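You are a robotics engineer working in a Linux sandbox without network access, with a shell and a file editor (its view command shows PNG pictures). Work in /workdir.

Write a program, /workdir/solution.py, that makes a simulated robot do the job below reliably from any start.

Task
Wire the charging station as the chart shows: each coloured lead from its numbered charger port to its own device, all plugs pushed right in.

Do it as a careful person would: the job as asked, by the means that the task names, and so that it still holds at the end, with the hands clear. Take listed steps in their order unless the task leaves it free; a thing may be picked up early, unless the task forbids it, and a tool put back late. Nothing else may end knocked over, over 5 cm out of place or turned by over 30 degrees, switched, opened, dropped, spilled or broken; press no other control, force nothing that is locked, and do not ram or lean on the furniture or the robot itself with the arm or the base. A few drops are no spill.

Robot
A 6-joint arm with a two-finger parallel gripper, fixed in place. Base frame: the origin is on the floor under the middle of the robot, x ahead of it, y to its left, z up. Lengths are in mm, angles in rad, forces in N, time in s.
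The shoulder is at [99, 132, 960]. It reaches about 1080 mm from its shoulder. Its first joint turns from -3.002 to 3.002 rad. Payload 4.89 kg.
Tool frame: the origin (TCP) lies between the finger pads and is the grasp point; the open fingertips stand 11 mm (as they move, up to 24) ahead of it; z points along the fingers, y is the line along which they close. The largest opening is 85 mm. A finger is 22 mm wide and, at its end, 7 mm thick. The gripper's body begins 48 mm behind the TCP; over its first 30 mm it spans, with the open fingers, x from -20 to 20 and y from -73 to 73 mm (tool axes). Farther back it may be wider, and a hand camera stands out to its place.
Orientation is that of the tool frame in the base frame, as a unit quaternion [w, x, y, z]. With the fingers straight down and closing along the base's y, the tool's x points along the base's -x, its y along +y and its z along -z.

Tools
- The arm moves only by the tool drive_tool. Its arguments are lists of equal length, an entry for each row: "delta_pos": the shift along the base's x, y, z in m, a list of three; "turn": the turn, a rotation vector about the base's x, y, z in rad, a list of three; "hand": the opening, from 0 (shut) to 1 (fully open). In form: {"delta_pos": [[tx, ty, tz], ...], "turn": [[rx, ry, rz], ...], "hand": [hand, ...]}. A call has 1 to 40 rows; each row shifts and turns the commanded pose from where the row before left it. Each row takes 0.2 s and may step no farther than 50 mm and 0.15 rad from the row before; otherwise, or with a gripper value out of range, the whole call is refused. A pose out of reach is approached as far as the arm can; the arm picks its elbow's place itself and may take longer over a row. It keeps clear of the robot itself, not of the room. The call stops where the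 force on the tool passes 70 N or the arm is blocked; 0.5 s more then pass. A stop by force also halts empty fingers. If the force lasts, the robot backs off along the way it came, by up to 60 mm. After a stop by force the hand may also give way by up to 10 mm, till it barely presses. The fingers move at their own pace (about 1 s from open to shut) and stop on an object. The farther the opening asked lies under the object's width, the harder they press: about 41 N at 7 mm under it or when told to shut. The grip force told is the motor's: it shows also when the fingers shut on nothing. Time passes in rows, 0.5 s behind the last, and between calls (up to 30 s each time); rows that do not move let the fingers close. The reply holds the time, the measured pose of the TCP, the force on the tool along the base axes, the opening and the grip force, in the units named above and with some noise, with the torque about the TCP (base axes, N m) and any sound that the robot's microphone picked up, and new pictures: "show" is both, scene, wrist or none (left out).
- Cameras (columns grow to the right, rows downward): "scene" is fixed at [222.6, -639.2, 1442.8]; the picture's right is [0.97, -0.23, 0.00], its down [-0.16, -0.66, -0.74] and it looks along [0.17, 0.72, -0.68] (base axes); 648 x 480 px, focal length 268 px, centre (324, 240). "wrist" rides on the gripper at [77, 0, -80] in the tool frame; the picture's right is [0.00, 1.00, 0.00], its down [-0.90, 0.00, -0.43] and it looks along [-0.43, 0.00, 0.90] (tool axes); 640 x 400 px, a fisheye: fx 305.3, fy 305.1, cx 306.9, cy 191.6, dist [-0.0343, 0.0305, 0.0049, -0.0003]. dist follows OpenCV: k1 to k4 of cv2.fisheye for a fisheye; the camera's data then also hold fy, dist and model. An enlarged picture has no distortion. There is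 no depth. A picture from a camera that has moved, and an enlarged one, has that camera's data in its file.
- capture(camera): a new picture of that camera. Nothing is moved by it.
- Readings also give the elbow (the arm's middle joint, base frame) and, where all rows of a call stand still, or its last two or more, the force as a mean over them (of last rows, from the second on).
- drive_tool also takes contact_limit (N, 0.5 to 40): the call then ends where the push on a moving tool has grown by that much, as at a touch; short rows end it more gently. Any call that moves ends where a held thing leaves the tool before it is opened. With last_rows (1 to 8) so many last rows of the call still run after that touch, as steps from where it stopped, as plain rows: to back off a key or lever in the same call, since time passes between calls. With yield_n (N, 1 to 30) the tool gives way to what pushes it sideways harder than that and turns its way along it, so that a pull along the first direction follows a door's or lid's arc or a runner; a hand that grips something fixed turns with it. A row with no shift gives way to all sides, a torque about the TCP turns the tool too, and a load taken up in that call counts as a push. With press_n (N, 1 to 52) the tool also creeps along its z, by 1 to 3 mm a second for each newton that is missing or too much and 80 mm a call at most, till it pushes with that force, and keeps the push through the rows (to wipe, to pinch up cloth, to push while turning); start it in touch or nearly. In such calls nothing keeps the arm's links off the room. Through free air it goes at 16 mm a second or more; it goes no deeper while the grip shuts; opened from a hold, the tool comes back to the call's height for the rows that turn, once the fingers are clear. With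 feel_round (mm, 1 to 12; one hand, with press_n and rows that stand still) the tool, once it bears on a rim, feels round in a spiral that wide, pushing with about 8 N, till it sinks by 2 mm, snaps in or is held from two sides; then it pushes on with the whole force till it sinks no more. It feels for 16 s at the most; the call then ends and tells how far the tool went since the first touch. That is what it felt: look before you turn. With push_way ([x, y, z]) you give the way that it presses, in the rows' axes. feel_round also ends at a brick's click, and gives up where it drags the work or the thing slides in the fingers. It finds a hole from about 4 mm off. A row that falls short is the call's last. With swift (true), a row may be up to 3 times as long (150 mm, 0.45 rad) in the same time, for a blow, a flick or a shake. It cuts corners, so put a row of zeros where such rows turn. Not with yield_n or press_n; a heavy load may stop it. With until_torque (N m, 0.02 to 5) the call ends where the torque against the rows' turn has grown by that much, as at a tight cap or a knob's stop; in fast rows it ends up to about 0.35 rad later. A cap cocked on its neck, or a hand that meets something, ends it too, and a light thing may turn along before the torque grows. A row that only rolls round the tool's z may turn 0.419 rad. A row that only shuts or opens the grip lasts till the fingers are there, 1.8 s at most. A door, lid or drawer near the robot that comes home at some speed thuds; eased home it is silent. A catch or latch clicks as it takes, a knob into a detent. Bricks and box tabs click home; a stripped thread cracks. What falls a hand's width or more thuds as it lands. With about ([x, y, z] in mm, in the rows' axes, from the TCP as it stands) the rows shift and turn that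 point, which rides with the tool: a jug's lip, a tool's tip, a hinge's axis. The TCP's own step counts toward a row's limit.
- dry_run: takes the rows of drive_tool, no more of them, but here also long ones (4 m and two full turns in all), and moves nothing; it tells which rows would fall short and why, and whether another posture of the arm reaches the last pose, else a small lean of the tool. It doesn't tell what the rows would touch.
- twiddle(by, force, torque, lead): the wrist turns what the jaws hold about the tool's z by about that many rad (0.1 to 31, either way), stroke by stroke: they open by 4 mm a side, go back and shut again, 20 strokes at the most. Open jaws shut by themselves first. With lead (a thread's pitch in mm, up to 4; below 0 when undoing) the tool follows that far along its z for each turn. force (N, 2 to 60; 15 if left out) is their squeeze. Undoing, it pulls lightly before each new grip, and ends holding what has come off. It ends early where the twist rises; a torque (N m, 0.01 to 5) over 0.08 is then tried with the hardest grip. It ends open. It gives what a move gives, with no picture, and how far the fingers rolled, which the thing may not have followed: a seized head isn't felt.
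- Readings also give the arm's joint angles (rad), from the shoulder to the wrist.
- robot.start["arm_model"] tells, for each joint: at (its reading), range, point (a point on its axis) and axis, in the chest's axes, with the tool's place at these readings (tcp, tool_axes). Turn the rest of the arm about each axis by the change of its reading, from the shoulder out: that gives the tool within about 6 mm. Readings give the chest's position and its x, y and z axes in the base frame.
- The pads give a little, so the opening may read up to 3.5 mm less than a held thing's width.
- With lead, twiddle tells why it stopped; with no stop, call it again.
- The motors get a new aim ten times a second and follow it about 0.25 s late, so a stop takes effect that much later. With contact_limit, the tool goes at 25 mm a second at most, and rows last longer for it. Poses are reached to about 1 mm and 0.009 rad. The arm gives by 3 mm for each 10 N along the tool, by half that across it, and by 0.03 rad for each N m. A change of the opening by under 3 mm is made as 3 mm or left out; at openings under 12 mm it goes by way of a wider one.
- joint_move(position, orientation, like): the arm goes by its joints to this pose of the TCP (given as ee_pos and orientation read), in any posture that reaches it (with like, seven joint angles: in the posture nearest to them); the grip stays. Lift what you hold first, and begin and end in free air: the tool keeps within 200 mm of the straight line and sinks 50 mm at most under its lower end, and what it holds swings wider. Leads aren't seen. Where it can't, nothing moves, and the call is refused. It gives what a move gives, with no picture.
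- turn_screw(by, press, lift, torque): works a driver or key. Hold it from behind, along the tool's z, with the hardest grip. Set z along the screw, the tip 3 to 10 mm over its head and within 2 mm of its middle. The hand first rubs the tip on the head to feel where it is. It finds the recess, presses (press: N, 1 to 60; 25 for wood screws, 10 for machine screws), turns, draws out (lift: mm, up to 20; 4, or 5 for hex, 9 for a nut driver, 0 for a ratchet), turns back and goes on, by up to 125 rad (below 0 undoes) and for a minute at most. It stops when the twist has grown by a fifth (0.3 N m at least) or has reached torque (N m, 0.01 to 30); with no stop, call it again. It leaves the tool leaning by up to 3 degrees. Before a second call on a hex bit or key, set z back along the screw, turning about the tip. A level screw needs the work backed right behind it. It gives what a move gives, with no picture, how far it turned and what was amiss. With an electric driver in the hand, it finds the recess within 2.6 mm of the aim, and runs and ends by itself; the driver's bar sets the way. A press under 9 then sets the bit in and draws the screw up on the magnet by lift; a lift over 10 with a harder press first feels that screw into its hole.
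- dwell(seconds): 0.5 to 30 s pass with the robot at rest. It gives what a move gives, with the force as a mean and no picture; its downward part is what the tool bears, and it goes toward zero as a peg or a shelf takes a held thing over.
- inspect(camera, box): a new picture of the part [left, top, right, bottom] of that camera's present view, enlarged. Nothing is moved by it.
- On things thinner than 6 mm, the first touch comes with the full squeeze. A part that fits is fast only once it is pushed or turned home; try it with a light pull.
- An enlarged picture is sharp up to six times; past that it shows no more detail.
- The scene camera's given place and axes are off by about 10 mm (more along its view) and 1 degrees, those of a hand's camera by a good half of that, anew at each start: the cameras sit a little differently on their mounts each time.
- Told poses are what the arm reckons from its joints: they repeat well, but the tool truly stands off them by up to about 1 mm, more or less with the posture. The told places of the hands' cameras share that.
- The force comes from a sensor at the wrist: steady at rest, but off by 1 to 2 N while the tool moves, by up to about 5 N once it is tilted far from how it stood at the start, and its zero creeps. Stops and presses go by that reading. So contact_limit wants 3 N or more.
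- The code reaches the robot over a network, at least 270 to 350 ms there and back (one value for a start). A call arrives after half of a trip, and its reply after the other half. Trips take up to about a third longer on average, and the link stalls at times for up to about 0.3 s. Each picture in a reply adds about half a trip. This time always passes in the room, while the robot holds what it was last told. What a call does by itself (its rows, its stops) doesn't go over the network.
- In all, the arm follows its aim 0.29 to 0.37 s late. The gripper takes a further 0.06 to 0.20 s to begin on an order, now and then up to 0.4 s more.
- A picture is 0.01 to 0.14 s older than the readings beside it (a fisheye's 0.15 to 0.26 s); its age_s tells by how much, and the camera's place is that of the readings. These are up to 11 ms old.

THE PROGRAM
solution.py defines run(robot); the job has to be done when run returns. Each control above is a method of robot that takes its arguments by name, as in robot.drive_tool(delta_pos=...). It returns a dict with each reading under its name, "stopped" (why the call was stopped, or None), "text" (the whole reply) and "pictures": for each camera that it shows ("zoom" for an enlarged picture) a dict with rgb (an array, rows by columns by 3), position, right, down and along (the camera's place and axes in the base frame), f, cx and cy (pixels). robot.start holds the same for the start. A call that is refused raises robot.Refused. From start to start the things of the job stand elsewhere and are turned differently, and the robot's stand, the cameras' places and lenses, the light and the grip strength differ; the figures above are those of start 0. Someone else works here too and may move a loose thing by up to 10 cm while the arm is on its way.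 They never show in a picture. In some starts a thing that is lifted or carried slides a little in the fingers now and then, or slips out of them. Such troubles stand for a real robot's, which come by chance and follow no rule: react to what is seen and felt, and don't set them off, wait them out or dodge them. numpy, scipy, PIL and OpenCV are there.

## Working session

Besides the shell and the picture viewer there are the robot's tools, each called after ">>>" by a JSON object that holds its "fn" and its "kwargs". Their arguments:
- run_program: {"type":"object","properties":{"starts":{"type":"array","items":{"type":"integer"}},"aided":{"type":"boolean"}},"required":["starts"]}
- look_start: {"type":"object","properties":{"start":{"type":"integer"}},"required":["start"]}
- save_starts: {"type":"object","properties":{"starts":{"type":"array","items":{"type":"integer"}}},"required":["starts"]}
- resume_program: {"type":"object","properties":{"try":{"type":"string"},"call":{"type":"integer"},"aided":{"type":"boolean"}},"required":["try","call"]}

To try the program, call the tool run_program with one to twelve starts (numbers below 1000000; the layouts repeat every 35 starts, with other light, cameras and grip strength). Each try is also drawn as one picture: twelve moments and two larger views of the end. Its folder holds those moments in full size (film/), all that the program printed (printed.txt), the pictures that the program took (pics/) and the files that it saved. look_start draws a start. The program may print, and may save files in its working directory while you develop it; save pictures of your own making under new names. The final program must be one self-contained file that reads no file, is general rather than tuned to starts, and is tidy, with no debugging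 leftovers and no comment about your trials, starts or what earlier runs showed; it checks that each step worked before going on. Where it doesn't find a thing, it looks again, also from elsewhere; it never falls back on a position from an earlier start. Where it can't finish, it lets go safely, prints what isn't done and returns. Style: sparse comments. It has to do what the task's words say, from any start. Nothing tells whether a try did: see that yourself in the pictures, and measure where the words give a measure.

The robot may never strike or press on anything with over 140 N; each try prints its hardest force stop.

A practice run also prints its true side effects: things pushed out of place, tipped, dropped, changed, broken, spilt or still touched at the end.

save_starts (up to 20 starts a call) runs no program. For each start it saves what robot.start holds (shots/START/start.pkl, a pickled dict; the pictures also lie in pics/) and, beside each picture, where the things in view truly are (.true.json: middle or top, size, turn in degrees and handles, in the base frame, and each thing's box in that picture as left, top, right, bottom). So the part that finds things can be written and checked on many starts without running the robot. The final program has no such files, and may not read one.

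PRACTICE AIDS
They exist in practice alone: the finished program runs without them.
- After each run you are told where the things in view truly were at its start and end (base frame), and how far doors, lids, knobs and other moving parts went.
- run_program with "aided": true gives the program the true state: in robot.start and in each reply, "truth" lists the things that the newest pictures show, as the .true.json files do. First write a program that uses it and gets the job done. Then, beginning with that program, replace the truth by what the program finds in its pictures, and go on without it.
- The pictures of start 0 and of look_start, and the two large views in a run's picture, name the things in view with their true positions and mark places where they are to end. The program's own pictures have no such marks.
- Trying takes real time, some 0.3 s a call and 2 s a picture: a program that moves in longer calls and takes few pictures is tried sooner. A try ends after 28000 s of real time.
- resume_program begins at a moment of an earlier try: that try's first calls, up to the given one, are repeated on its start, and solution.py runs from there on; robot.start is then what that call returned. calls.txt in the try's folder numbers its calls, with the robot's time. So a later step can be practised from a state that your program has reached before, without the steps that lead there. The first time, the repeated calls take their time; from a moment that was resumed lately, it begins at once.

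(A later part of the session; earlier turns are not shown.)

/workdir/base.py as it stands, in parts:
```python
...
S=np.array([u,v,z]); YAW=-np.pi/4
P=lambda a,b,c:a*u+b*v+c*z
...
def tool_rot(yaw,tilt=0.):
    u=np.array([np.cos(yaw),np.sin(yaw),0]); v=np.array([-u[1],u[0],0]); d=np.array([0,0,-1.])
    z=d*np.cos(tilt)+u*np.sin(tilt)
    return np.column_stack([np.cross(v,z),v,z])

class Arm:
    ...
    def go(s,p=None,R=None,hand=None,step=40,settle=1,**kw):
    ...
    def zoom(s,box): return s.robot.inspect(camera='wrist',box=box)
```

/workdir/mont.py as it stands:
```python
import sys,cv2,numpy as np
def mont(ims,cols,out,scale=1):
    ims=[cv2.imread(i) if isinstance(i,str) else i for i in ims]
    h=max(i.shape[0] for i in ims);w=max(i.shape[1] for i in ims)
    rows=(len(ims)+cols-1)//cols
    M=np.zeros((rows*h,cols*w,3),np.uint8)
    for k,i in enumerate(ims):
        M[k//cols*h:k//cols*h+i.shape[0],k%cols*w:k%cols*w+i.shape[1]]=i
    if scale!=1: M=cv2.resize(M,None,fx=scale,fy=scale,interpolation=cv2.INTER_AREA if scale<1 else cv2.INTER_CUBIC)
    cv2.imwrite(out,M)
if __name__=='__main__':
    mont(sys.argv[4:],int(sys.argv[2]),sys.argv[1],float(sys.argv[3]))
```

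>>> {"fn": "run_program", "kwargs": {"starts": [0], "aided": true}}

```text
start 0: the program ran to its end; ended at 48 s after 37 calls; force stops 0; side effects: none; picture: runs/005_start0/film.png
truly, at the start (base frame, mm): red lead middle [753.0, 42.0, 743.0]; red wide plug middle [793.0, -101.0, 745.0], turned -141.0 degrees; red round plug middle [886.0, -26.0, 746.0], turned -141.0 degrees; blue lead middle [672.0, -104.0, 743.0]; blue wide plug middle [706.0, -249.0, 745.0], turned -143.0 degrees; blue narrow plug middle [801.0, -176.0, 745.0], turned -143.0 degrees; yellow lead middle [464.0, -283.0, 743.0]; yellow wide plug middle [599.0, -345.0, 745.0], turned -138.0 degrees; yellow narrow plug middle [509.0, -424.0, 745.0], turned -138.0 degrees; green lead middle [660.0, -195.0, 743.0]; green wide plug middle [797.0, -253.0, 745.0], turned -137.0 degrees; green round plug middle [709.0, -335.0, 746.0], turned -137.0 degrees
truly, at the end (base frame, mm): red lead middle [753.0, 42.0, 743.0]; red wide plug middle [793.0, -101.0, 745.0], turned -141.0 degrees; red round plug middle [886.0, -26.0, 746.0], turned -141.0 degrees; blue lead middle [672.0, -104.0, 743.0]; blue wide plug middle [706.0, -249.0, 745.0], turned -143.0 degrees; blue narrow plug middle [801.0, -176.0, 745.0], turned -143.0 degrees; yellow lead middle [464.0, -283.0, 743.0]; yellow wide plug middle [599.0, -345.0, 745.0], turned -138.0 degrees; yellow narrow plug middle [509.0, -424.0, 745.0], turned -138.0 degrees; green lead middle [673.0, -206.0, 749.0]; green wide plug middle [817.0, -280.0, 768.0], turned -135.0 degrees; green round plug middle [709.0, -335.0, 746.0], turned -137.0 degrees; face brush middle [1022.0, -210.0, 819.0], turned -135.0 degrees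; wiring chart middle [1005.0, -452.0, 905.0], turned -135.0 degrees; electric toothbrush middle [679.0, -552.0, 890.0], turned -135.0 degrees
0.0003 -0.0023] None [ 0.6 -0.2 -0.3] [ 0.03  0.1  -0.01] 17.9 40.6 []
go [765.9 379.5 785.8] [-0.6 -0.5 -0.4] [-0.0045  0.0003 -0.0023] None [0.8 0.1 0.1] [-0.01  0.1   0.  ] 17.9 40.8 []
go [767.  379.9 785.9] [-1.  -0.1 -0.3] [-0.0052  0.0022 -0.0023] None [-3.   0.2  1.5] [-0.04  0.11  0.02] 17.9 40.9 []
go [767.3 380.1 786.1] [-2.2  0.1 -0.1] [-0.006   0.004  -0.0005] None [-5.8 -0.6  2.1] [-0.08  0.13  0.01] 17.9 40.6 []
go [768.9 380.  787.6] [-2.1 -0.   1.4] [-0.006   0.004  -0.0005] None [-7.4 -0.8  4.8] [-0.03  0.03 -0.01] 17.9 40.7 []
go [770.3 379.9 787.6] [-2.2 -0.1  1.4] [-0.0078  0.0032 -0.0031] None [-8.7 -1.6  5.7] [-0.01  0.1  -0.03] 17.9 40.9 []
go [770.8 379.9 787.7] [-3.2 -0.1  1.5] [-0.0068  0.0059 -0.0023] None [-10.9  -1.6   6.1] [-0.01  0.13 -0.04] 17.9 41.4 []
go [771.6 379.9 787.8] [-3.9 -0.1  1.6] [-0.0075  0.0077 -0.0031] None [-13.6  -2.6   7. ] [-0.1   0.16 -0.06] 17.9 40.9 []
go [774.8 379.7 787.5] [-2.2 -0.3  1.3] [-0.0078  0.0032 -0.0031] None [-9.  -1.2  5.4] [-0.1   0.1  -0.04] 17.9 41.0 []
go [775.8 380.  787.8] [-2.7 -0.   1.6] [-0.0078  0.0032 -0.0023] None [-9.8 -1.5  5.4] [-0.06  0.13 -0.02] 17.9 40.4 []
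go [776.  380.  787.9] [-4.  -0.   1.7] [-0.0083  0.0096 -0.0031] None [-15.6  -3.3   6.8] [-0.11  0.18 -0.04] 17.9 40.6 []
go [776.  380.  787.9] [-5.5 -0.   1.7] [-0.0072  0.0122 -0.0005] None [-19.2  -3.    7.8] [-0.08  0.24 -0.03] 17.9 40.6 []
go [776.1 380.  788. ] [-6.9 -0.   1.8] [-0.008   0.014  -0.0005] None [-23.1  -2.8   8.5] [-0.09  0.28 -0.04] 17.9 40.5 []
go [776.1 380.  788. ] [-8.4 -0.   1.8] [-0.0095  0.0177 -0.0031] None [-27.4  -3.    9.5] [-0.08  0.33 -0.03] 17.9 40.7 []
go [776.3 380.1 788.1] [-9.7  0.1  1.9] [-0.0092  0.0222 -0.0013] None [-34.9  -4.2  11.3] [-0.12  0.4  -0.06] 17.9 40.5 []
clock: 42.6
ee_pos: [817.7, -280.2, 788.1]
orientation: [-0.012, 0.383, 0.923, 0.0]
ft_force: [-27.7, 21.7, 11.3]
mean force: [-27.46, 21.43, 11.15]
wrist_torque: [0.2, 0.37, -0.06]
grip_width: 17.9
finger_force: 40.5
joint angles: [-0.52, 0.969, 0.0, 1.049, 1.991, 1.574, 0.267]
elbow: [366.9, -168.1, 1201.3]
joints allow a turn about the tool's z of: [2.793, -3.316]
chest position: [-0.8, 0.5, 960.1]
chest axes: [[1.0, 0.0, 0.0009], [0.0, 1.0, -0.0006], [-0.0009, 0.0006, 1.0]]
go [776.1 380.  788.1] [-9.9 -0.   1.9] [-0.011   0.0214 -0.0005] None [0.2 0.4 0.7] [-0.06  0.03  0.01] 27.5 0.1 []
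go [786.  380.1 826. ] [ 0.   0.1 -0.2] [ 0.      0.     -0.0005] None [0.3 0.4 0.4] [-0.04  0.04  0.  ] 27.5 0.1 []
```

```bash
cd /workdir; cut -c1-600 runs/005_start0/printed.txt | head -40; ls runs/005_start0/pics/*.png; python3 mont.py v/b.png 4 0.75 runs/005_start0/pics/*zoom*.png
```

```text
go [620.1 379.6 999.8] [ 0.1 -0.4 -0.2] [-0.0037 -0.0015 -0.0005] None [0.4 0.5 1.2] [-0.07  0.04  0.  ] 85.1 0.1 []
[{'name': 'red lead', 'centre': [753.0, 42.0, 743.0], 'corners': [[675.0, 78.0, 742.0], [779.0, -85.0, 745.0], [872.0, -9.0, 746.0], [735.0, 122.0, 742.0]], 'top_z': 746.0}, {'name': 'red wide plug', 'centre': [793.0, -101.0, 745.0], 'size': [18.0, 11.0, 47.0], 'yaw': -141.0, 'tilt': 90, 'foot_top_z': [740.0, 751.0]}, {'name': 'red round plug', 'centre': [886.0, -26.0, 746.0], 'size': [12.0, 12.0, 48.0], 'yaw': -141.0, 'tilt': 90, 'foot_top_z': [740.0, 752.0]}, {'name': 'blue lead', 'centre': [672.0, -104.0, 743.0], 'corners': [[594.0, -70.0, 742.0], [693.0, -232.0, 745.0], [789.0, -160.0, 745
go [742.  385.2 799.4] [-0.4  0.6 -0.6] [0.0037 0.0015 0.0013] None [ 0.2 -0.2  0.9] [0.04 0.04 0.01] 32.3 0.1 []
go [742.2 384.  769.9] [-0.2 -0.6 -0.1] [0.0037 0.0015 0.004 ] None [ 0.6 -0.1  0.4] [-0.    0.08  0.01] 32.3 0.0 []
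go [742.3 384.8 763.2] [-0.1  0.1  8.2] [0.0037 0.0015 0.0013] stopped in row 7: the force on the tool changed by as much as was asked; the commanded pose now lies on the row's line, as far along as the tool got [ 0.2 -0.2  0.8] [-0.01  0.03  0.02] 32.3 0.2 []
clock: 9.1
ee_pos: [797.0, -252.8, 763.2]
orientation: [0.0, 0.398, 0.917, 0.002]
ft_force: [0.0, -0.3, 0.8]
wrist_torque: [0.01, 0.03, 0.02]
grip_width: 32.3
finger_force: 0.2
joint angles: [-0.504, 0.92, 0.0, 1.225, 2.143, 1.567, 0.312]
elbow: [359.0, -157.0, 1218.0]
joints allow a turn about the tool's z of: [2.618, -3.316]
chest position: [-0.1, -0.1, 960.0]
chest axes: [[1.0, 0.0, 0.0], [0.0, 1.0, 0.0], [0.0, 0.0, 1.0]]
stopped in row 7: the force on the tool changed by as much as was asked; the commanded pose now lies on the row's line, as far along as the tool got
go [742.2 384.5 765. ] [-0.1 -0.4 -0.7] [-0.     -0.      0.0026] None [0.2 0.2 0.8] [-0.04  0.04  0.  ] 32.3 0.0 []
go [742.2 384.5 765.1] [-0.1 -0.4 -0.6] [-0.     -0.      0.0026] None [0.3 0.1 0.8] [-0.04  0.05  0.01] 17.9 40.9 []
go [741.9 384.2 785.7] [-0.4 -0.6 -0.5] [-0.     -0.      0.0026] None [-0.2 -0.2 -0.3] [ 0.03 -0.01 -0.01] 17.9 40.8 []
go [764.6 379.6 785.7] [-0.4 -0.4 -0.5] [-0.0045  0.0003 -0.0023] None [ 0.6 -0.2 -0.3] [ 0.03  0.1  -0.01] 17.9 40.6 []
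go [765.9 379.5 785.8] [-0.6 -0.5 -0.4] [-0.0045  0.0003 -0.0023] None [0.8 0.1 0.1] [-0.01  0.1   0.  ] 17.9 40.8 []
go [767.  379.9 785.9] [-1.  -0.1 -0.3] [-0.0052  0.0022 -0.0023] None [-3.   0.2  1.5] [-0.04  0.11  0.02] 17.9 40.9 []
go [767.3 380.1 786.1] [-2.2  0.1 -0.1] [-0.006   0.004  -0.0005] None [-5.8 -0.6  2.1] [-0.08  0.13  0.01] 17.9 40.6 []
go [768.9 380.  787.6] [-2.1 -0.   1.4] [-0.006   0.004  -0.0005] None [-7.4 -0.8  4.8] [-0.03  0.03 -0.01] 17.9 40.7 []
go [770.3 379.9 787.6] [-2.2 -0.1  1.4] [-0.0078  0.0032 -0.0031] None [-8.7 -1.6  5.7] [-0.01  0.1  -0.03] 17.9 40.9 []
go [770.8 379.9 787.7] [-3.2 -0.1  1.5] [-0.0068  0.0059 -0.0023] None [-10.9  -1.6   6.1] [-0.01  0.13 -0.04] 17.9 41.4 []
go [771.6 379.9 787.8] [-3.9 -0.1  1.6] [-0.0075  0.0077 -0.0031] None [-13.6  -2.6   7. ] [-0.1   0.16 -0.06] 17.9 40.9 []
go [774.8 379.7 787.5] [-2.2 -0.3  1.3] [-0.0078  0.0032 -0.0031] None [-9.  -1.2  5.4] [-0.1   0.1  -0.04] 17.9 41.0 []
go [775.8 380.  787.8] [-2.7 -0.   1.6] [-0.0078  0.0032 -0.0023] None [-9.8 -1.5  5.4] [-0.06  0.13 -0.02] 17.9 40.4 []
go [776.  380.  787.9] [-4.  -0.   1.7] [-0.0083  0.0096 -0.0031] None [-15.6  -3.3   6.8] [-0.11  0.18 -0.04] 17.9 40.6 []
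go [776.  380.  787.9] [-5.5 -0.   1.7] [-0.0072  0.0122 -0.0005] None [-19.2  -3.    7.8] [-0.08  0.24 -0.03] 17.9 40.6 []
go [776.1 380.  788. ] [-6.9 -0.   1.8] [-0.008   0.014  -0.0005] None [-23.1  -2.8   8.5] [-0.09  0.28 -0.04] 17.9 40.5 []
go [776.1 380.  788. ] [-8.4 -0.   1.8] [-0.0095  0.0177 -0.0031] None [-27.4  -3.    9.5] [-0.08  0.33 -0.03] 17.9 40.7 []
go [776.3 380.1 788.1] [-9.7  0.1  1.9] [-0.0092  0.0222 -0.0013] None [-34.9  -4.2  11.3] [-0.12  0.4  -0.06] 17.9 40.5 []
clock: 42.6
ee_pos: [817.7, -280.2, 788.1]
orientation: [-0.012, 0.383, 0.923, 0.0]
ft_force: [-27.7, 21.7, 11.3]
runs/005_start0/pics/000_scene.png
runs/005_start0/pics/000_wrist.png
runs/005_start0/pics/001_wrist.png
runs/005_start0/pics/002_wrist.png
runs/005_start0/pics/003_zoom.png
runs/005_start0/pics/006_scene.png
runs/005_start0/pics/006_wrist.png
runs/005_start0/pics/007_zoom.png
runs/005_start0/pics/009_wrist.png
runs/005_start0/pics/010_zoom.png
runs/005_start0/pics/011_wrist.png
runs/005_start0/pics/013_zoom.png
runs/005_start0/pics/014_wrist.png
runs/005_start0/pics/015_zoom.png
runs/005_start0/pics/016_zoom.png
runs/005_start0/pics/018_zoom.png
runs/005_start0/pics/023_zoom.png
runs/005_start0/pics/028_zoom.png
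runs/005_start0/pics/033_zoom.png
runs/005_start0/pics/038_zoom.png
runs/005_start0/pics/041_zoom.png
runs/005_start0/pics/043_wrist.png
runs/005_start0/pics/044_zoom.png
```

View /workdir/v/b.png

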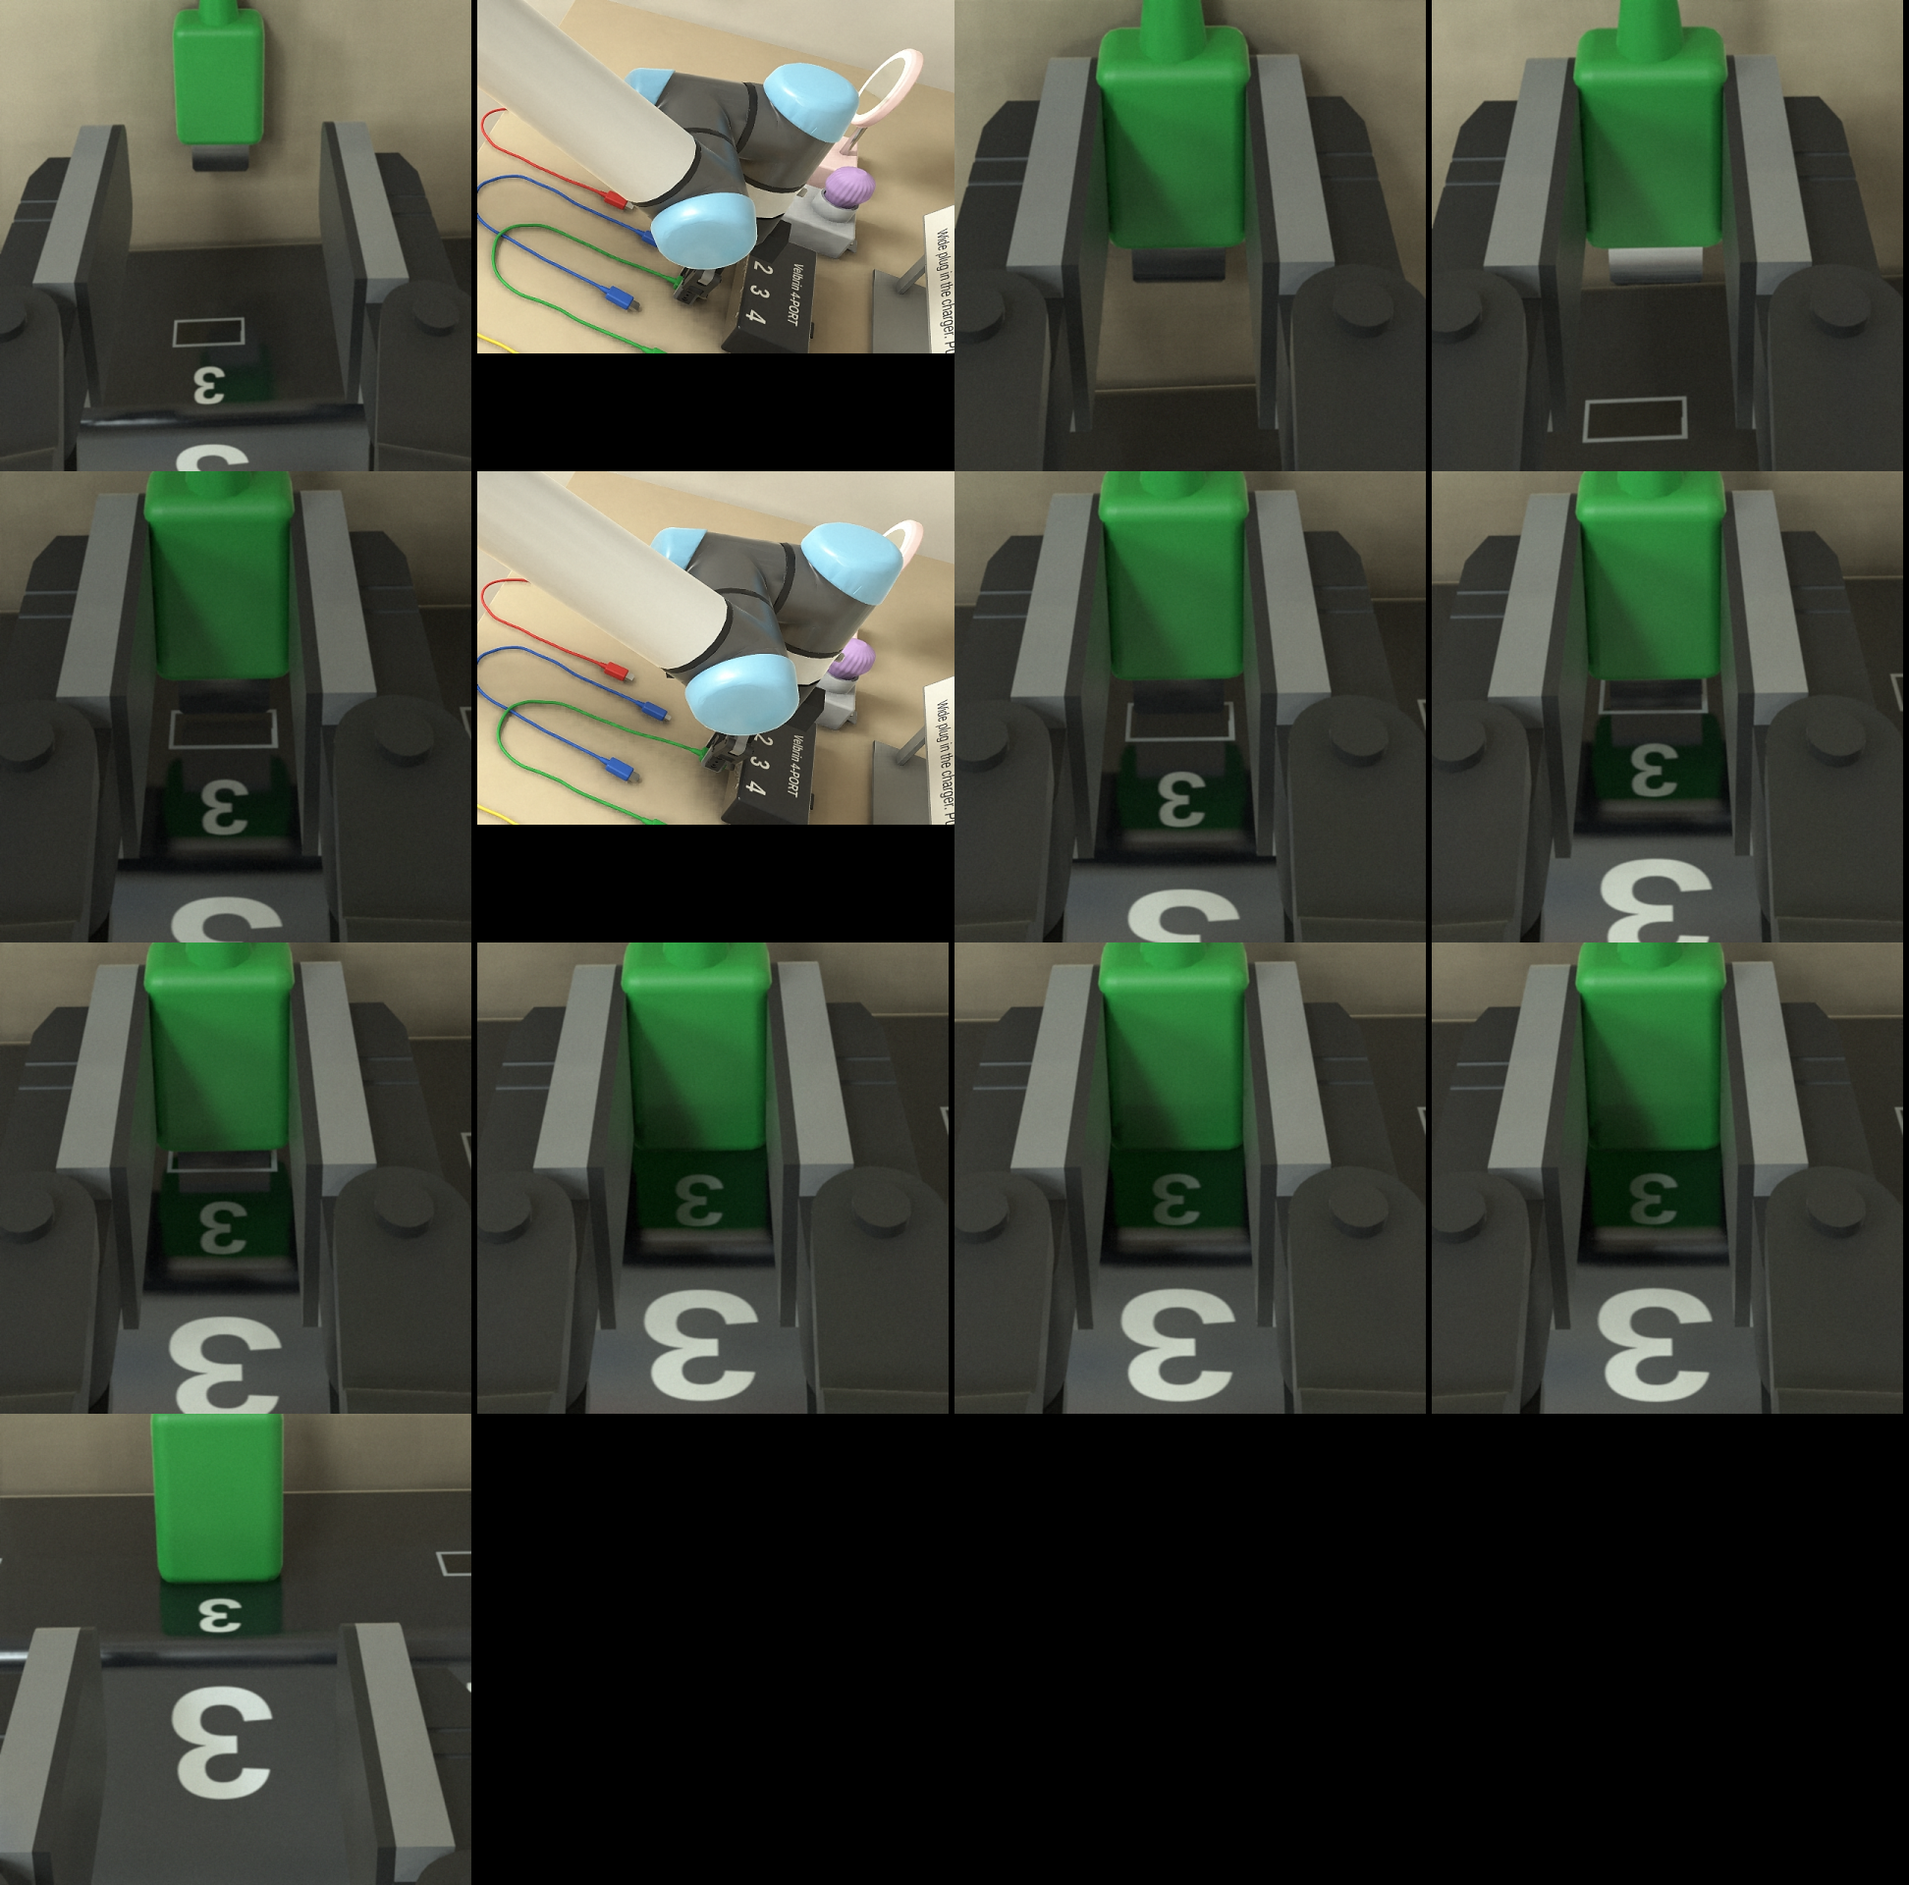

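```bash
cd /workdir; cat base.py > solution.py; cat >> solution.py <<'E'
def run(robot):
    a=Arm(robot)
    T={}
    def upd(r):
        for t in r['truth']: T[t['name']]=t
    a.go(a.p*[1,1,0]+z*1100)
    upd(a.go(P(560,200,1100),tool_rot(YAW,0.3),show='both'))
    upd(a.go(P(620,450,1100),tool_rot(YAW,0.3),show='wrist'))
    if 'electric toothbrush' in T: tb=S@T['electric toothbrush']['centre']
    else: tb=S@T['face brush']['centre']-[0,485,0]
    uf=tb[0]-82.5; v0=tb[1]+310
    print(tb)
    jobs=[('blue wide',60),('blue narrow',175),('green wide',-20),('green round',-175),('red wide',20),('red round',310),('yellow wide',-60),('yellow narrow',-310)]
    for name,dv in jobs:
        c=S@T[name+' plug']['centre']
        a.go(a.p*[1,1,0]+z*900)
        upd(a.go(P(min(c[0],uf-100),c[1],960),tool_rot(YAW,0.0),hand=85,show='wrist'))
        t=T[name+' plug']; print(name,t)
        yaw=np.radians(t['yaw']+90); c=np.array(t['centre']); zc=c[2]; c[2]=0
        w=t['size'][0]
        a.go(c+z*810,tool_rot(yaw),hand=w+12)
        a.go(c+z*(zc+19.5))
        a.go(hand=0,settle=2)
        a.go(a.p+z*45)
        a.go(P(uf-45,v0+dv,810),tool_rot(YAW),step=25)
        a.go(P(uf-30,v0+dv,788))
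        a.zoom([247,230,367,350])
        a.go(P(uf-4,v0+dv,788),step=2,contact_limit=25,settle=0)
        a.go(settle=2)
        a.zoom([247,230,367,350])
        a.go(hand=w+8,settle=2)
        a.go(a.p+z*40-u*5)
    a.go(P(uf-150,v0,1050),hand=85,show='both')
E
```

```text
(no output)
```

>>> {"fn": "run_program", "kwargs": {"starts": [0,3,10,23], "aided": true}}

```text
start 0: the program ran to its end; ended at 210 s after 116 calls; force stops 1, the hardest at 102 N; side effects: none; picture: runs/006_start0/film.png
truly, at the start (base frame, mm): red lead middle [753.0, 42.0, 743.0]; red wide plug middle [793.0, -101.0, 745.0], turned -141.0 degrees; red round plug middle [886.0, -26.0, 746.0], turned -141.0 degrees; blue lead middle [672.0, -104.0, 743.0]; blue wide plug middle [706.0, -249.0, 745.0], turned -143.0 degrees; blue narrow plug middle [801.0, -176.0, 745.0], turned -143.0 degrees; yellow lead middle [464.0, -283.0, 743.0]; yellow wide plug middle [599.0, -345.0, 745.0], turned -138.0 degrees; yellow narrow plug middle [509.0, -424.0, 745.0], turned -138.0 degrees; green lead middle [660.0, -195.0, 743.0]; green wide plug middle [797.0, -253.0, 745.0], turned -137.0 degrees; green round plug middle [709.0, -335.0, 746.0], turned -137.0 degrees
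truly, at the end (base frame, mm): red lead middle [818.0, -75.0, 749.0]; red wide plug middle [845.0, -251.0, 768.0], turned -135.0 degrees; red round plug middle [996.0, -47.0, 746.0], turned -107.0 degrees; blue lead middle [784.0, -130.0, 746.0]; blue wide plug middle [933.0, -195.0, 746.0], turned -120.0 degrees; blue narrow plug middle [817.0, -184.0, 745.0], turned -167.0 degrees; yellow lead middle [498.0, -343.0, 747.0]; yellow wide plug middle [599.0, -344.0, 745.0], turned -140.0 degrees; yellow narrow plug middle [611.0, -484.0, 768.0], turned -135.0 degrees; green lead middle [684.0, -223.0, 748.0]; green wide plug middle [810.0, -274.0, 745.0], turned -151.0 degrees; green round plug middle [708.0, -390.0, 768.0], turned -135.0 degrees; face brush middle [1022.0, -210.0, 819.0], turned -135.0 degrees; electric toothbrush middle [679.0, -552.0, 890.0], turned -135.0 degrees; wiring chart middle [1005.0, -452.0, 905.0], turned -135.0 degrees
[-0.1 -0.4  0.7] [ 0.06 -0.01  0.01] 0.0 33.1 []
go [757.9 340.3 785.7] [-0.   0.5 -2.3] [-0.0006 -0.0089  0.004 ] None [ 0.3  0.1 -0.2] [-0.01  0.05  0.  ] 0.0 33.1 []
go [778.9 340.1 785.7] [-5.   0.3 -2.3] [-0.0008  0.0018  0.0014] None [-13.8  -2.3   3.3] [-0.01  0.14 -0.06] 0.0 32.8 []
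go [778.9 340.1 785.7] [-5.   0.3 -2.3] [-0.0008  0.0018  0.0014] None [-14.1  -2.5   3.2] [-0.02  0.09 -0.06] 0.0 32.2 []
go [778.9 340.1 785.9] [-5.   0.3 -2.1] [-0.0008  0.0018 -0.0005] None [ 0.1 -0.1  0.8] [0.01 0.01 0.  ] 25.9 0.1 []
go [778.9 340.1 825.9] [ 0.   0.3 -2.1] [ 0.0017 -0.0145 -0.0005] None [-0.4 -0.1 -0.4] [ 0.03 -0.07  0.  ] 25.9 0.0 []
go [778.9 340.  897.4] [ 0.   0.2 -2.6] [ 0.0009 -0.0126 -0.0005] None [ 1.  -0.4  0.4] [ 0.05  0.13 -0.01] 25.9 0.1 []
go [659.   60.  957.5] [-0.7 -0.1 -2.5] [ 0.0061 -0.0148 -0.0005] None [0.4 0.1 0.2] [0.01 0.06 0.01] 84.8 0.0 []
yellow narrow {'name': 'yellow narrow plug', 'centre': [509.0, -424.0, 745.0], 'size': [14.0, 11.0, 44.0], 'yaw': -138.0, 'tilt': 90, 'foot_top_z': [740.0, 751.0]}
go [659.5  60.  807.6] [-0.2 -0.1 -2.4] [-0.0009 -0.0089  0.0017] None [0.1 0.2 0.3] [-0.02 -0.01  0.01] 26.4 0.1 []
go [659.2  60.2 763.7] [-0.5  0.1 -0.8] [ 0.0003 -0.0063  0.0035] None [-0.9 -0.8  4.7] [0.16 0.13 0.02] 26.4 0.1 []
go [659.7  59.5 764.2] [-0.1 -0.6 -0.3] [-0.0013 -0.0134  0.0017] None [-0.4 -2.   5.7] [ 0.07 -0.07  0.01] 14.1 41.0 []
go [659.2  60.2 806.7] [-0.6  0.1 -2.8] [ 0.0017 -0.0101  0.0017] None [-0.3 -0.6 -0.5] [ 0.08 -0.04 -0.01] 14.1 41.1 []
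go [742.8  90.  807.6] [-0.1  0.2 -2.4] [ 0.0027 -0.0118 -0.0005] None [-0.5 -0.6  0. ] [ 0.11 -0.08  0.01] 14.1 40.6 []
go [757.7  90.2 785.8] [-0.2  0.4 -2.2] [ 0.0035 -0.0137 -0.0005] None [-0.3 -0.3  0.2] [ 0.04 -0.05  0.01] 14.1 40.9 []
go [774.7  89.7 786.6] [-9.2 -0.1 -1.4] [-0.0003 -0.0045 -0.0023] stopped in row 13: the force on the tool changed by as much as was asked; the commanded pose now lies on the row's line, as far along as the tool got [-4.  -0.7  3. ] [-0.03  0.01 -0.01] 14.1 41.2 []
go [774.7  89.7 786.6] [0. 0. 0.] [-0.0018 -0.0008 -0.    ] None [-4.  -1.3  3.1] [0.01 0.01 0.  ] 14.1 40.6 []
go [774.6  89.7 786.5] [-0.1 -0.  -0.1] [ 0.0008 -0.0018  0.0018] None [-0.1 -0.1  0.4] [-0.   -0.01  0.01] 21.6 0.0 []
go [770.2  89.4 825.1] [ 0.5 -0.3 -1.5] [ 0.0008 -0.0018  0.0018] None [0.7 0.1 0.2] [-0.01  0.08 -0.02] 21.6 0.1 []
go [ 638.9  400.2 1049.2] [ 0.9  0.3 -0.8] [ 0.002 -0.01   0.   ] None [ 0.4 -0.7  0.8] [0.11 0.04 0.01] 85.1 0.1 []

start 3: the program ran to its end; ended at 212 s after 116 calls; force stops 0; side effects: none; picture: runs/006_start3/film.png
truly, at the start (base frame, mm): red lead middle [683.0, -26.0, 743.0]; red wide plug middle [677.0, -174.0, 745.0], turned -158.0 degrees; red round plug middle [789.0, -130.0, 746.0], turned -158.0 degrees; blue lead middle [626.0, -177.0, 744.0]; blue wide plug middle [633.0, -336.0, 745.0], turned -141.0 degrees; blue narrow plug middle [725.0, -259.0, 745.0], turned -141.0 degrees; yellow lead middle [496.0, -244.0, 744.0]; yellow wide plug middle [588.0, -363.0, 745.0], turned -164.0 degrees; yellow narrow plug middle [469.0, -389.0, 746.0], turned -167.0 degrees; green lead middle [438.0, -264.0, 743.0]; green wide plug middle [586.0, -271.0, 746.0], turned -114.0 degrees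; green round plug middle [533.0, -377.0, 746.0], turned -117.0 degrees; electric toothbrush middle [538.0, -623.0, 890.0], turned -135.0 degrees; wiring chart middle [821.0, -557.0, 905.0], turned -137.0 degrees
truly, at the end (base frame, mm): red lead middle [726.0, -132.0, 752.0]; red wide plug middle [704.0, -322.0, 768.0], turned -135.0 degrees; red round plug middle [909.0, -117.0, 767.0], turned -135.0 degrees; blue lead middle [712.0, -143.0, 748.0]; blue wide plug middle [720.0, -293.0, 745.0], turned -111.0 degrees; blue narrow plug middle [813.0, -211.0, 768.0], turned -135.0 degrees; yellow lead middle [462.0, -375.0, 747.0]; yellow wide plug middle [632.0, -378.0, 745.0], turned -128.0 degrees; yellow narrow plug middle [470.0, -554.0, 768.0], turned -135.0 degrees; green lead middle [518.0, -316.0, 752.0]; green wide plug middle [672.0, -347.0, 767.0], turned -135.0 degrees; green round plug middle [566.0, -460.0, 768.0], turned -135.0 degrees; face brush middle [881.0, -280.0, 819.0], turned -135.0 degrees; electric toothbrush middle [538.0, -623.0, 890.0], turned -135.0 degrees; wiring chart middle [821.0, -557.0, 905.0], turned -137.0 degrees
7 -0.01  0.01] 17.9 40.8 []
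go [720.  189.4 786.8] [-14.4  -0.5  -1.2] [ 0.0022  0.0052 -0.005 ] stopped in row 12: the force on the tool changed by as much as was asked; the commanded pose now lies on the row's line, as far along as the tool got [-2.8  1.1 -0.9] [-0.01  0.1   0.01] 17.9 41.1 []
go [719.8 189.4 786.5] [-0.3 -0.  -0.3] [ 0.0016 -0.0145 -0.    ] None [-2.6  2.1 -4.9] [-0.08  0.12  0.02] 17.9 41.1 []
go [719.7 189.4 786.4] [-0.4 -0.1 -0.4] [ 0.0009 -0.0126 -0.    ] None [-0.2  0.9 -0.5] [-0.13 -0.01 -0.01] 26.0 0.0 []
go [715.8 189.4 829.4] [0.8 0.  2.6] [-0.0043 -0.0212 -0.    ] None [ 1.1  0.9 -0.2] [-0.13  0.15  0.  ] 26.0 0.0 []
go [715.5 189.2 902.8] [ 0.4 -0.2  2.8] [-0.0043 -0.0212 -0.    ] None [ 0.1  0.6 -0.6] [-0.09  0.02 -0.01] 26.0 0.1 []
go [603.1  56.8 962. ] [0.6 0.2 2. ] [-0.0005 -0.0197  0.0032] None [ 0.6  2.  -0.3] [-0.26  0.08 -0.01] 84.8 0.0 []
yellow narrow {'name': 'yellow narrow plug', 'centre': [466.0, -386.0, 745.0], 'size': [14.0, 11.0, 44.0], 'yaw': -159.0, 'tilt': 90, 'foot_top_z': [740.0, 751.0]}
go [603.2  57.1 811.9] [0.7 0.6 1.9] [-0.01   -0.012   0.0017] None [ 0.2  0.6 -0.2] [-0.09  0.04  0.01] 26.0 0.1 []
go [603.6  57.  766.5] [1.1 0.4 2. ] [-0.008  -0.0116  0.0017] None [0.4 0.9 0.5] [-0.15  0.05  0.  ] 26.0 0.1 []
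go [603.4  57.  766.6] [1.  0.4 2.1] [-0.0124 -0.0206  0.0017] None [0.7 0.7 0.3] [-0.1   0.11  0.01] 14.0 40.5 []
go [603.1  55.9 811.1] [ 0.6 -0.6  1.6] [-0.0096 -0.014   0.0017] None [ 0.4  1.3 -0.8] [-0.19  0.05 -0.01] 14.0 40.7 []
go [694.3 -59.9 811.8] [0.9 0.2 1.8] [ 0.0006 -0.0171  0.0014] None [0.1 0.7 0.2] [-0.1   0.03 -0.01] 14.0 40.7 []
go [709.4 -59.9 789.8] [1.  0.2 1.8] [ 0.0006 -0.0171  0.0014] None [ 0.   0.8 -0.2] [-0.11 -0.01  0.  ] 14.0 40.3 []
go [725.1 -60.1 789.3] [-9.4 -0.   1.3] [ 0.0004 -0.0063 -0.0005] stopped in row 13: the force on the tool changed by as much as was asked; the commanded pose now lies on the row's line, as far along as the tool got [-1.2  0.1 -1.1] [-0.1   0.11  0.  ] 14.0 40.9 []
go [724.9 -60.2 789.2] [-0.2 -0.1 -0.1] [ 0.002  -0.01    0.0019] None [-2.5  1.4 -2. ] [-0.07  0.21  0.01] 14.0 41.3 []
go [725.6 -60.6 789.8] [ 0.5 -0.5  0.5] [ 0.002  -0.01    0.0019] None [-0.1  1.1  0.5] [-0.16  0.01  0.  ] 21.6 0.1 []
go [720.7 -59.7 830.3] [0.6 0.4 1. ] [ 0.002  -0.01    0.0019] None [ 0.3  0.8 -0.3] [-0.12  0.02  0.  ] 21.6 0.1 []
go [ 588.7  250.1 1051. ] [0.2 0.2 1. ] [-0.0028 -0.0141 -0.    ] None [ 0.3  0.6 -0.7] [-0.07  0.04 -0.01] 84.8 0.1 []

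start 10: the program ran to its end; ended at 225 s after 116 calls; force stops 1, the hardest at 98 N; side effects: none; picture: runs/006_start10/film.png
truly, at the start (base frame, mm): red lead middle [797.0, 179.0, 742.0]; red wide plug middle [794.0, 31.0, 745.0], turned -157.0 degrees; red round plug middle [905.0, 77.0, 746.0], turned -157.0 degrees; blue lead middle [555.0, -134.0, 743.0]; blue wide plug middle [669.0, -241.0, 745.0], turned -111.0 degrees; blue narrow plug middle [697.0, -113.0, 745.0], turned -107.0 degrees; yellow lead middle [403.0, -316.0, 743.0]; yellow wide plug middle [552.0, -318.0, 745.0], turned -115.0 degrees; yellow narrow plug middle [501.0, -427.0, 745.0], turned -115.0 degrees; green lead middle [554.0, -141.0, 744.0]; green wide plug middle [694.0, -168.0, 745.0], turned -130.0 degrees; green round plug middle [627.0, -282.0, 746.0], turned -130.0 degrees
truly, at the end (base frame, mm): red lead middle [798.0, -40.0, 749.0]; red wide plug middle [810.0, -216.0, 768.0], turned -135.0 degrees; red round plug middle [990.0, -2.0, 746.0], turned -100.0 degrees; blue lead middle [742.0, -123.0, 748.0]; blue wide plug middle [865.0, -154.0, 745.0], turned -82.0 degrees; blue narrow plug middle [867.0, -105.0, 745.0], turned -96.0 degrees; yellow lead middle [589.0, -269.0, 744.0]; yellow wide plug middle [736.0, -300.0, 745.0], turned 158.0 degrees; yellow narrow plug middle [570.0, -446.0, 745.0], turned -160.0 degrees; green lead middle [681.0, -182.0, 752.0]; green wide plug middle [782.0, -244.0, 768.0], turned -135.0 degrees; green round plug middle [672.0, -354.0, 768.0], turned -135.0 degrees; face brush middle [987.0, -174.0, 819.0], turned -135.0 degrees; electric toothbrush middle [644.0, -517.0, 890.0], turned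 -135.0 degrees; wiring chart middle [1034.0, -341.0, 905.0], turned -139.0 degrees
8.5 341.7 785.3] [-16.    1.9  -2.7] [ 0.004  0.006 -0.005] stopped in row 12: the force on the tool changed by as much as was asked; the commanded pose now lies on the row's line, as far along as the tool got [-5.8  0.7 -0.1] [ 0.    0.18 -0.08] 3.0 31.8 []
go [718.2 341.5 785.4] [-0.3 -0.3  0.1] [ 0.0038 -0.0093  0.0063] None [-6.6  0.8 -1.1] [ 0.05  0.09 -0.08] 3.0 31.2 []
go [717.7 341.2 784.9] [-0.8 -0.5 -0.4] [ 0.0038 -0.0093  0.0044] None [-0.5 -0.2 -0.5] [ 0.04 -0.06 -0.01] 25.5 0.1 []
go [715.2 340.1 825.6] [ 1.7 -1.6  0.3] [ 0.0038 -0.0093  0.0044] None [-0.  -0.4 -0.6] [ 0.04 -0.   -0.02] 25.5 0.2 []
go [715.2 340.3 900. ] [ 1.7 -1.4  0. ] [ 0.0024 -0.0163  0.0044] None [-0.  -0.4 -0.6] [ 0.07 -0.01 -0.01] 25.5 0.0 []
go [640.1  50.8 960.6] [ 1.6 -1.6  0.6] [ 0.0009 -0.0126 -0.0005] None [-0.   0.3  0.4] [-0.05  0.01  0.  ] 85.1 0.0 []
yellow narrow {'name': 'yellow narrow plug', 'centre': [506.0, -427.0, 745.0], 'size': [14.0, 11.0, 44.0], 'yaw': -178.0, 'tilt': 90, 'foot_top_z': [740.0, 751.0]}
go [661.6  54.3 810.6] [ 1.8 -1.6  0.6] [-0.0058 -0.0121  0.0075] None [-0.2 -0.4  0. ] [ 0.04 -0.02  0.01] 25.9 0.1 []
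go [661.   54.2 764.3] [ 1.3 -1.7 -0.2] [-0.0058 -0.0121  0.0075] None [-0.1 -0.2  0. ] [ 0.04 -0.02  0.03] 25.9 0.1 []
go [661.   54.2 764.5] [ 1.3 -1.7  0. ] [-0.0058 -0.0121  0.0075] None [-0.2 -0.1  0.1] [ 0.02 -0.04  0.03] 14.1 31.5 []
go [660.9  54.1 810.1] [ 1.2 -1.8  0.6] [-0.0058 -0.0121  0.0075] None [-0.   0.1 -1. ] [-0.02 -0.02 -0.02] 14.1 32.3 []
go [694.9  88.5 810.6] [ 1.5 -1.3  0.6] [ 0.0009 -0.0126  0.0032] None [-0.5 -0.2 -0.3] [ 0.02 -0.09  0.  ] 14.1 31.3 []
go [710.1  89.1 788.1] [ 1.6 -0.7  0.1] [ 0.0009 -0.0126  0.0032] None [-0.6  0.1 -0.2] [-0.04 -0.09 -0.01] 14.1 31.4 []
go [719.7  88.5 788.1] [-14.8  -1.3   0.1] [-0.0015  0.0037 -0.0023] stopped in row 11: the force on the tool changed by as much as was asked; the commanded pose now lies on the row's line, as far along as the tool got [-3.7 -0.3  0.4] [-0.   -0.06 -0.01] 14.1 31.9 []
go [719.4  88.4 787.7] [-0.3 -0.1 -0.4] [-0.001  -0.0134  0.0082] None [-4.4 -0.8 -0.2] [ 0.    0.   -0.02] 14.1 31.4 []
go [719.4  88.4 787.7] [-0.3 -0.1 -0.4] [-0.001  -0.0134  0.0082] None [-0.3 -0.4 -0.3] [ 0.04 -0.05  0.02] 21.8 0.1 []
go [715.3  88.4 828.6] [ 0.6 -0.1  0.5] [-0.0013 -0.0178  0.0082] None [-0.5  0.1 -0.6] [-0.01 -0.08 -0.02] 21.8 0.0 []
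go [ 589.   399.5 1050.8] [ 0.6 -0.3  0.8] [-0.0031 -0.0186  0.0082] None [ 0.2 -0.4 -0.4] [ 0.04 -0.    0.01] 85.1 0.0 []

start 23: the program ran to its end; ended at 220 s after 116 calls; force stops 0; side effects: none; picture: runs/006_start23/film.png
truly, at the start (base frame, mm): red lead middle [677.0, 11.0, 743.0]; red wide plug middle [640.0, -133.0, 746.0], turned -171.0 degrees; red round plug middle [759.0, -114.0, 746.0], turned -171.0 degrees; blue lead middle [577.0, -129.0, 743.0]; blue wide plug middle [647.0, -260.0, 745.0], turned -128.0 degrees; blue narrow plug middle [720.0, -165.0, 745.0], turned -128.0 degrees; yellow lead middle [323.0, -210.0, 743.0]; yellow wide plug middle [421.0, -320.0, 745.0], turned -164.0 degrees; yellow narrow plug middle [311.0, -357.0, 745.0], turned -163.0 degrees; green lead middle [456.0, -199.0, 743.0]; green wide plug middle [591.0, -297.0, 745.0], turned -146.0 degrees; green round plug middle [474.0, -323.0, 746.0], turned -140.0 degrees
truly, at the end (base frame, mm): red lead middle [686.0, -100.0, 755.0]; red wide plug middle [669.0, -286.0, 769.0], turned -135.0 degrees; red round plug middle [874.0, -82.0, 768.0], turned -135.0 degrees; blue lead middle [649.0, -117.0, 751.0]; blue wide plug middle [697.0, -258.0, 768.0], turned -135.0 degrees; blue narrow plug middle [777.0, -176.0, 768.0], turned -135.0 degrees; yellow lead middle [448.0, -333.0, 753.0]; yellow wide plug middle [612.0, -343.0, 768.0], turned -135.0 degrees; yellow narrow plug middle [434.0, -519.0, 768.0], turned -135.0 degrees; green lead middle [532.0, -268.0, 754.0]; green wide plug middle [640.0, -315.0, 768.0], turned -135.0 degrees; green round plug middle [531.0, -425.0, 768.0], turned -135.0 degrees; face brush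 middle [846.0, -245.0, 819.0], turned -135.0 degrees; wiring chart middle [836.0, -468.0, 905.0], turned -137.0 degrees; electric toothbrush middle [503.0, -588.0, 890.0], turned -135.0 degrees
ne [ 0.3 -0.1  0.4] [-0.    0.08  0.01] 18.0 40.5 []
go [675.1 189.7 787.4] [-9.9 -0.2 -0.6] [0.0074 0.0031 0.0058] stopped in row 14: the force on the tool changed by as much as was asked; the commanded pose now lies on the row's line, as far along as the tool got [-4.6 -1.2 -0.2] [0.08 0.04 0.  ] 18.0 40.8 []
go [675.  189.8 787.3] [-0.1  0.1 -0.1] [-0.0014 -0.0071 -0.0045] None [-4.3 -3.2 -2.1] [-0.07  0.1  -0.04] 18.0 40.5 []
go [675.1 189.9 787.4] [0.  0.1 0. ] [-0.0014 -0.0071 -0.0045] None [-0.1 -0.4 -0.7] [0.06 0.01 0.  ] 25.7 0.1 []
go [670.5 190.5 828.3] [0.4 0.8 0.9] [-0.0001 -0.0152 -0.0045] None [ 0.4 -0.1 -0.7] [0.03 0.06 0.  ] 25.7 0.1 []
go [670.3 190.6 900.6] [0.3 0.9 0.6] [-0.0001 -0.0152 -0.0045] None [ 0.4 -0.1  0. ] [ 0.02  0.08 -0.01] 25.7 0.1 []
go [473.3 -31.5 959.9] [ 1.   1.  -0.1] [ 0.0035 -0.0137 -0.005 ] None [0.8 0.6 0.1] [-0.07  0.14  0.01] 85.2 0.1 []
yellow narrow {'name': 'yellow narrow plug', 'centre': [313.0, -359.0, 745.0], 'size': [14.0, 11.0, 44.0], 'yaw': 172.0, 'tilt': 90, 'foot_top_z': [740.0, 751.0]}
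go [476.4 -31.7 809.7] [ 1.3  0.8 -0.3] [-0.0105 -0.0073 -0.0033] None [0.5 0.5 1.1] [-0.06  0.1   0.  ] 26.0 0.0 []
go [476.8 -32.  764.7] [1.6 0.5 0.2] [-0.0104 -0.0053 -0.002 ] None [ 0.4 -0.1  0.2] [0.04 0.06 0.01] 26.0 0.1 []
go [476.9 -32.  764.7] [1.7 0.6 0.2] [-0.0104 -0.0053 -0.002 ] None [ 0.4 -0.4  0.4] [0.08 0.08 0.01] 13.9 40.7 []
go [476.7 -31.7 809.8] [1.5 0.8 0.3] [-0.0104 -0.0053 -0.002 ] None [ 1.   0.6 -1. ] [-0.07  0.17 -0.01] 13.9 40.6 []
go [645.9 -59.8 810.2] [1.9 0.3 0.2] [ 0.0024 -0.0163 -0.0005] None [ 0.4 -0.2  0.3] [ 0.04  0.06 -0.01] 13.9 41.2 []
go [660.4 -59.9 788. ] [1.4 0.2 0. ] [ 0.0024 -0.0163 -0.0031] None [ 0.3 -0.  -0.5] [ 0.04  0.06 -0.01] 13.9 40.9 []
go [674.3 -60.4 787.3] [-10.7  -0.3  -0.7] [ 0.0008 -0.0018 -0.0031] stopped in row 13: the force on the tool changed by as much as was asked; the commanded pose now lies on the row's line, as far along as the tool got [-1.8 -0.5 -0.7] [0.04 0.05 0.  ] 13.9 40.6 []
go [674.2 -60.3 787.2] [-0.1  0.1 -0.1] [-0.0022 -0.0052 -0.0019] None [-2.8 -3.4 -2.8] [ 0.    0.16 -0.05] 13.9 40.9 []
go [674.2 -60.3 787.2] [-0.1  0.1 -0.1] [-0.0022 -0.0052 -0.0019] None [ 0.1 -0.2 -0.5] [0.02 0.02 0.  ] 21.6 0.0 []
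go [669.6 -59.3 828.5] [0.3 1.1 1.2] [-0.001  -0.0134 -0.0019] None [ 0.1 -0.1 -0.2] [ 0.02  0.02 -0.01] 21.6 0.1 []
go [ 540.1  251.3 1050.6] [1.1 1.4 0.6] [-0.0033 -0.0078 -0.0019] None [ 0.4 -0.4  0. ] [ 0.07  0.06 -0.01] 85.2 0.0 []
```

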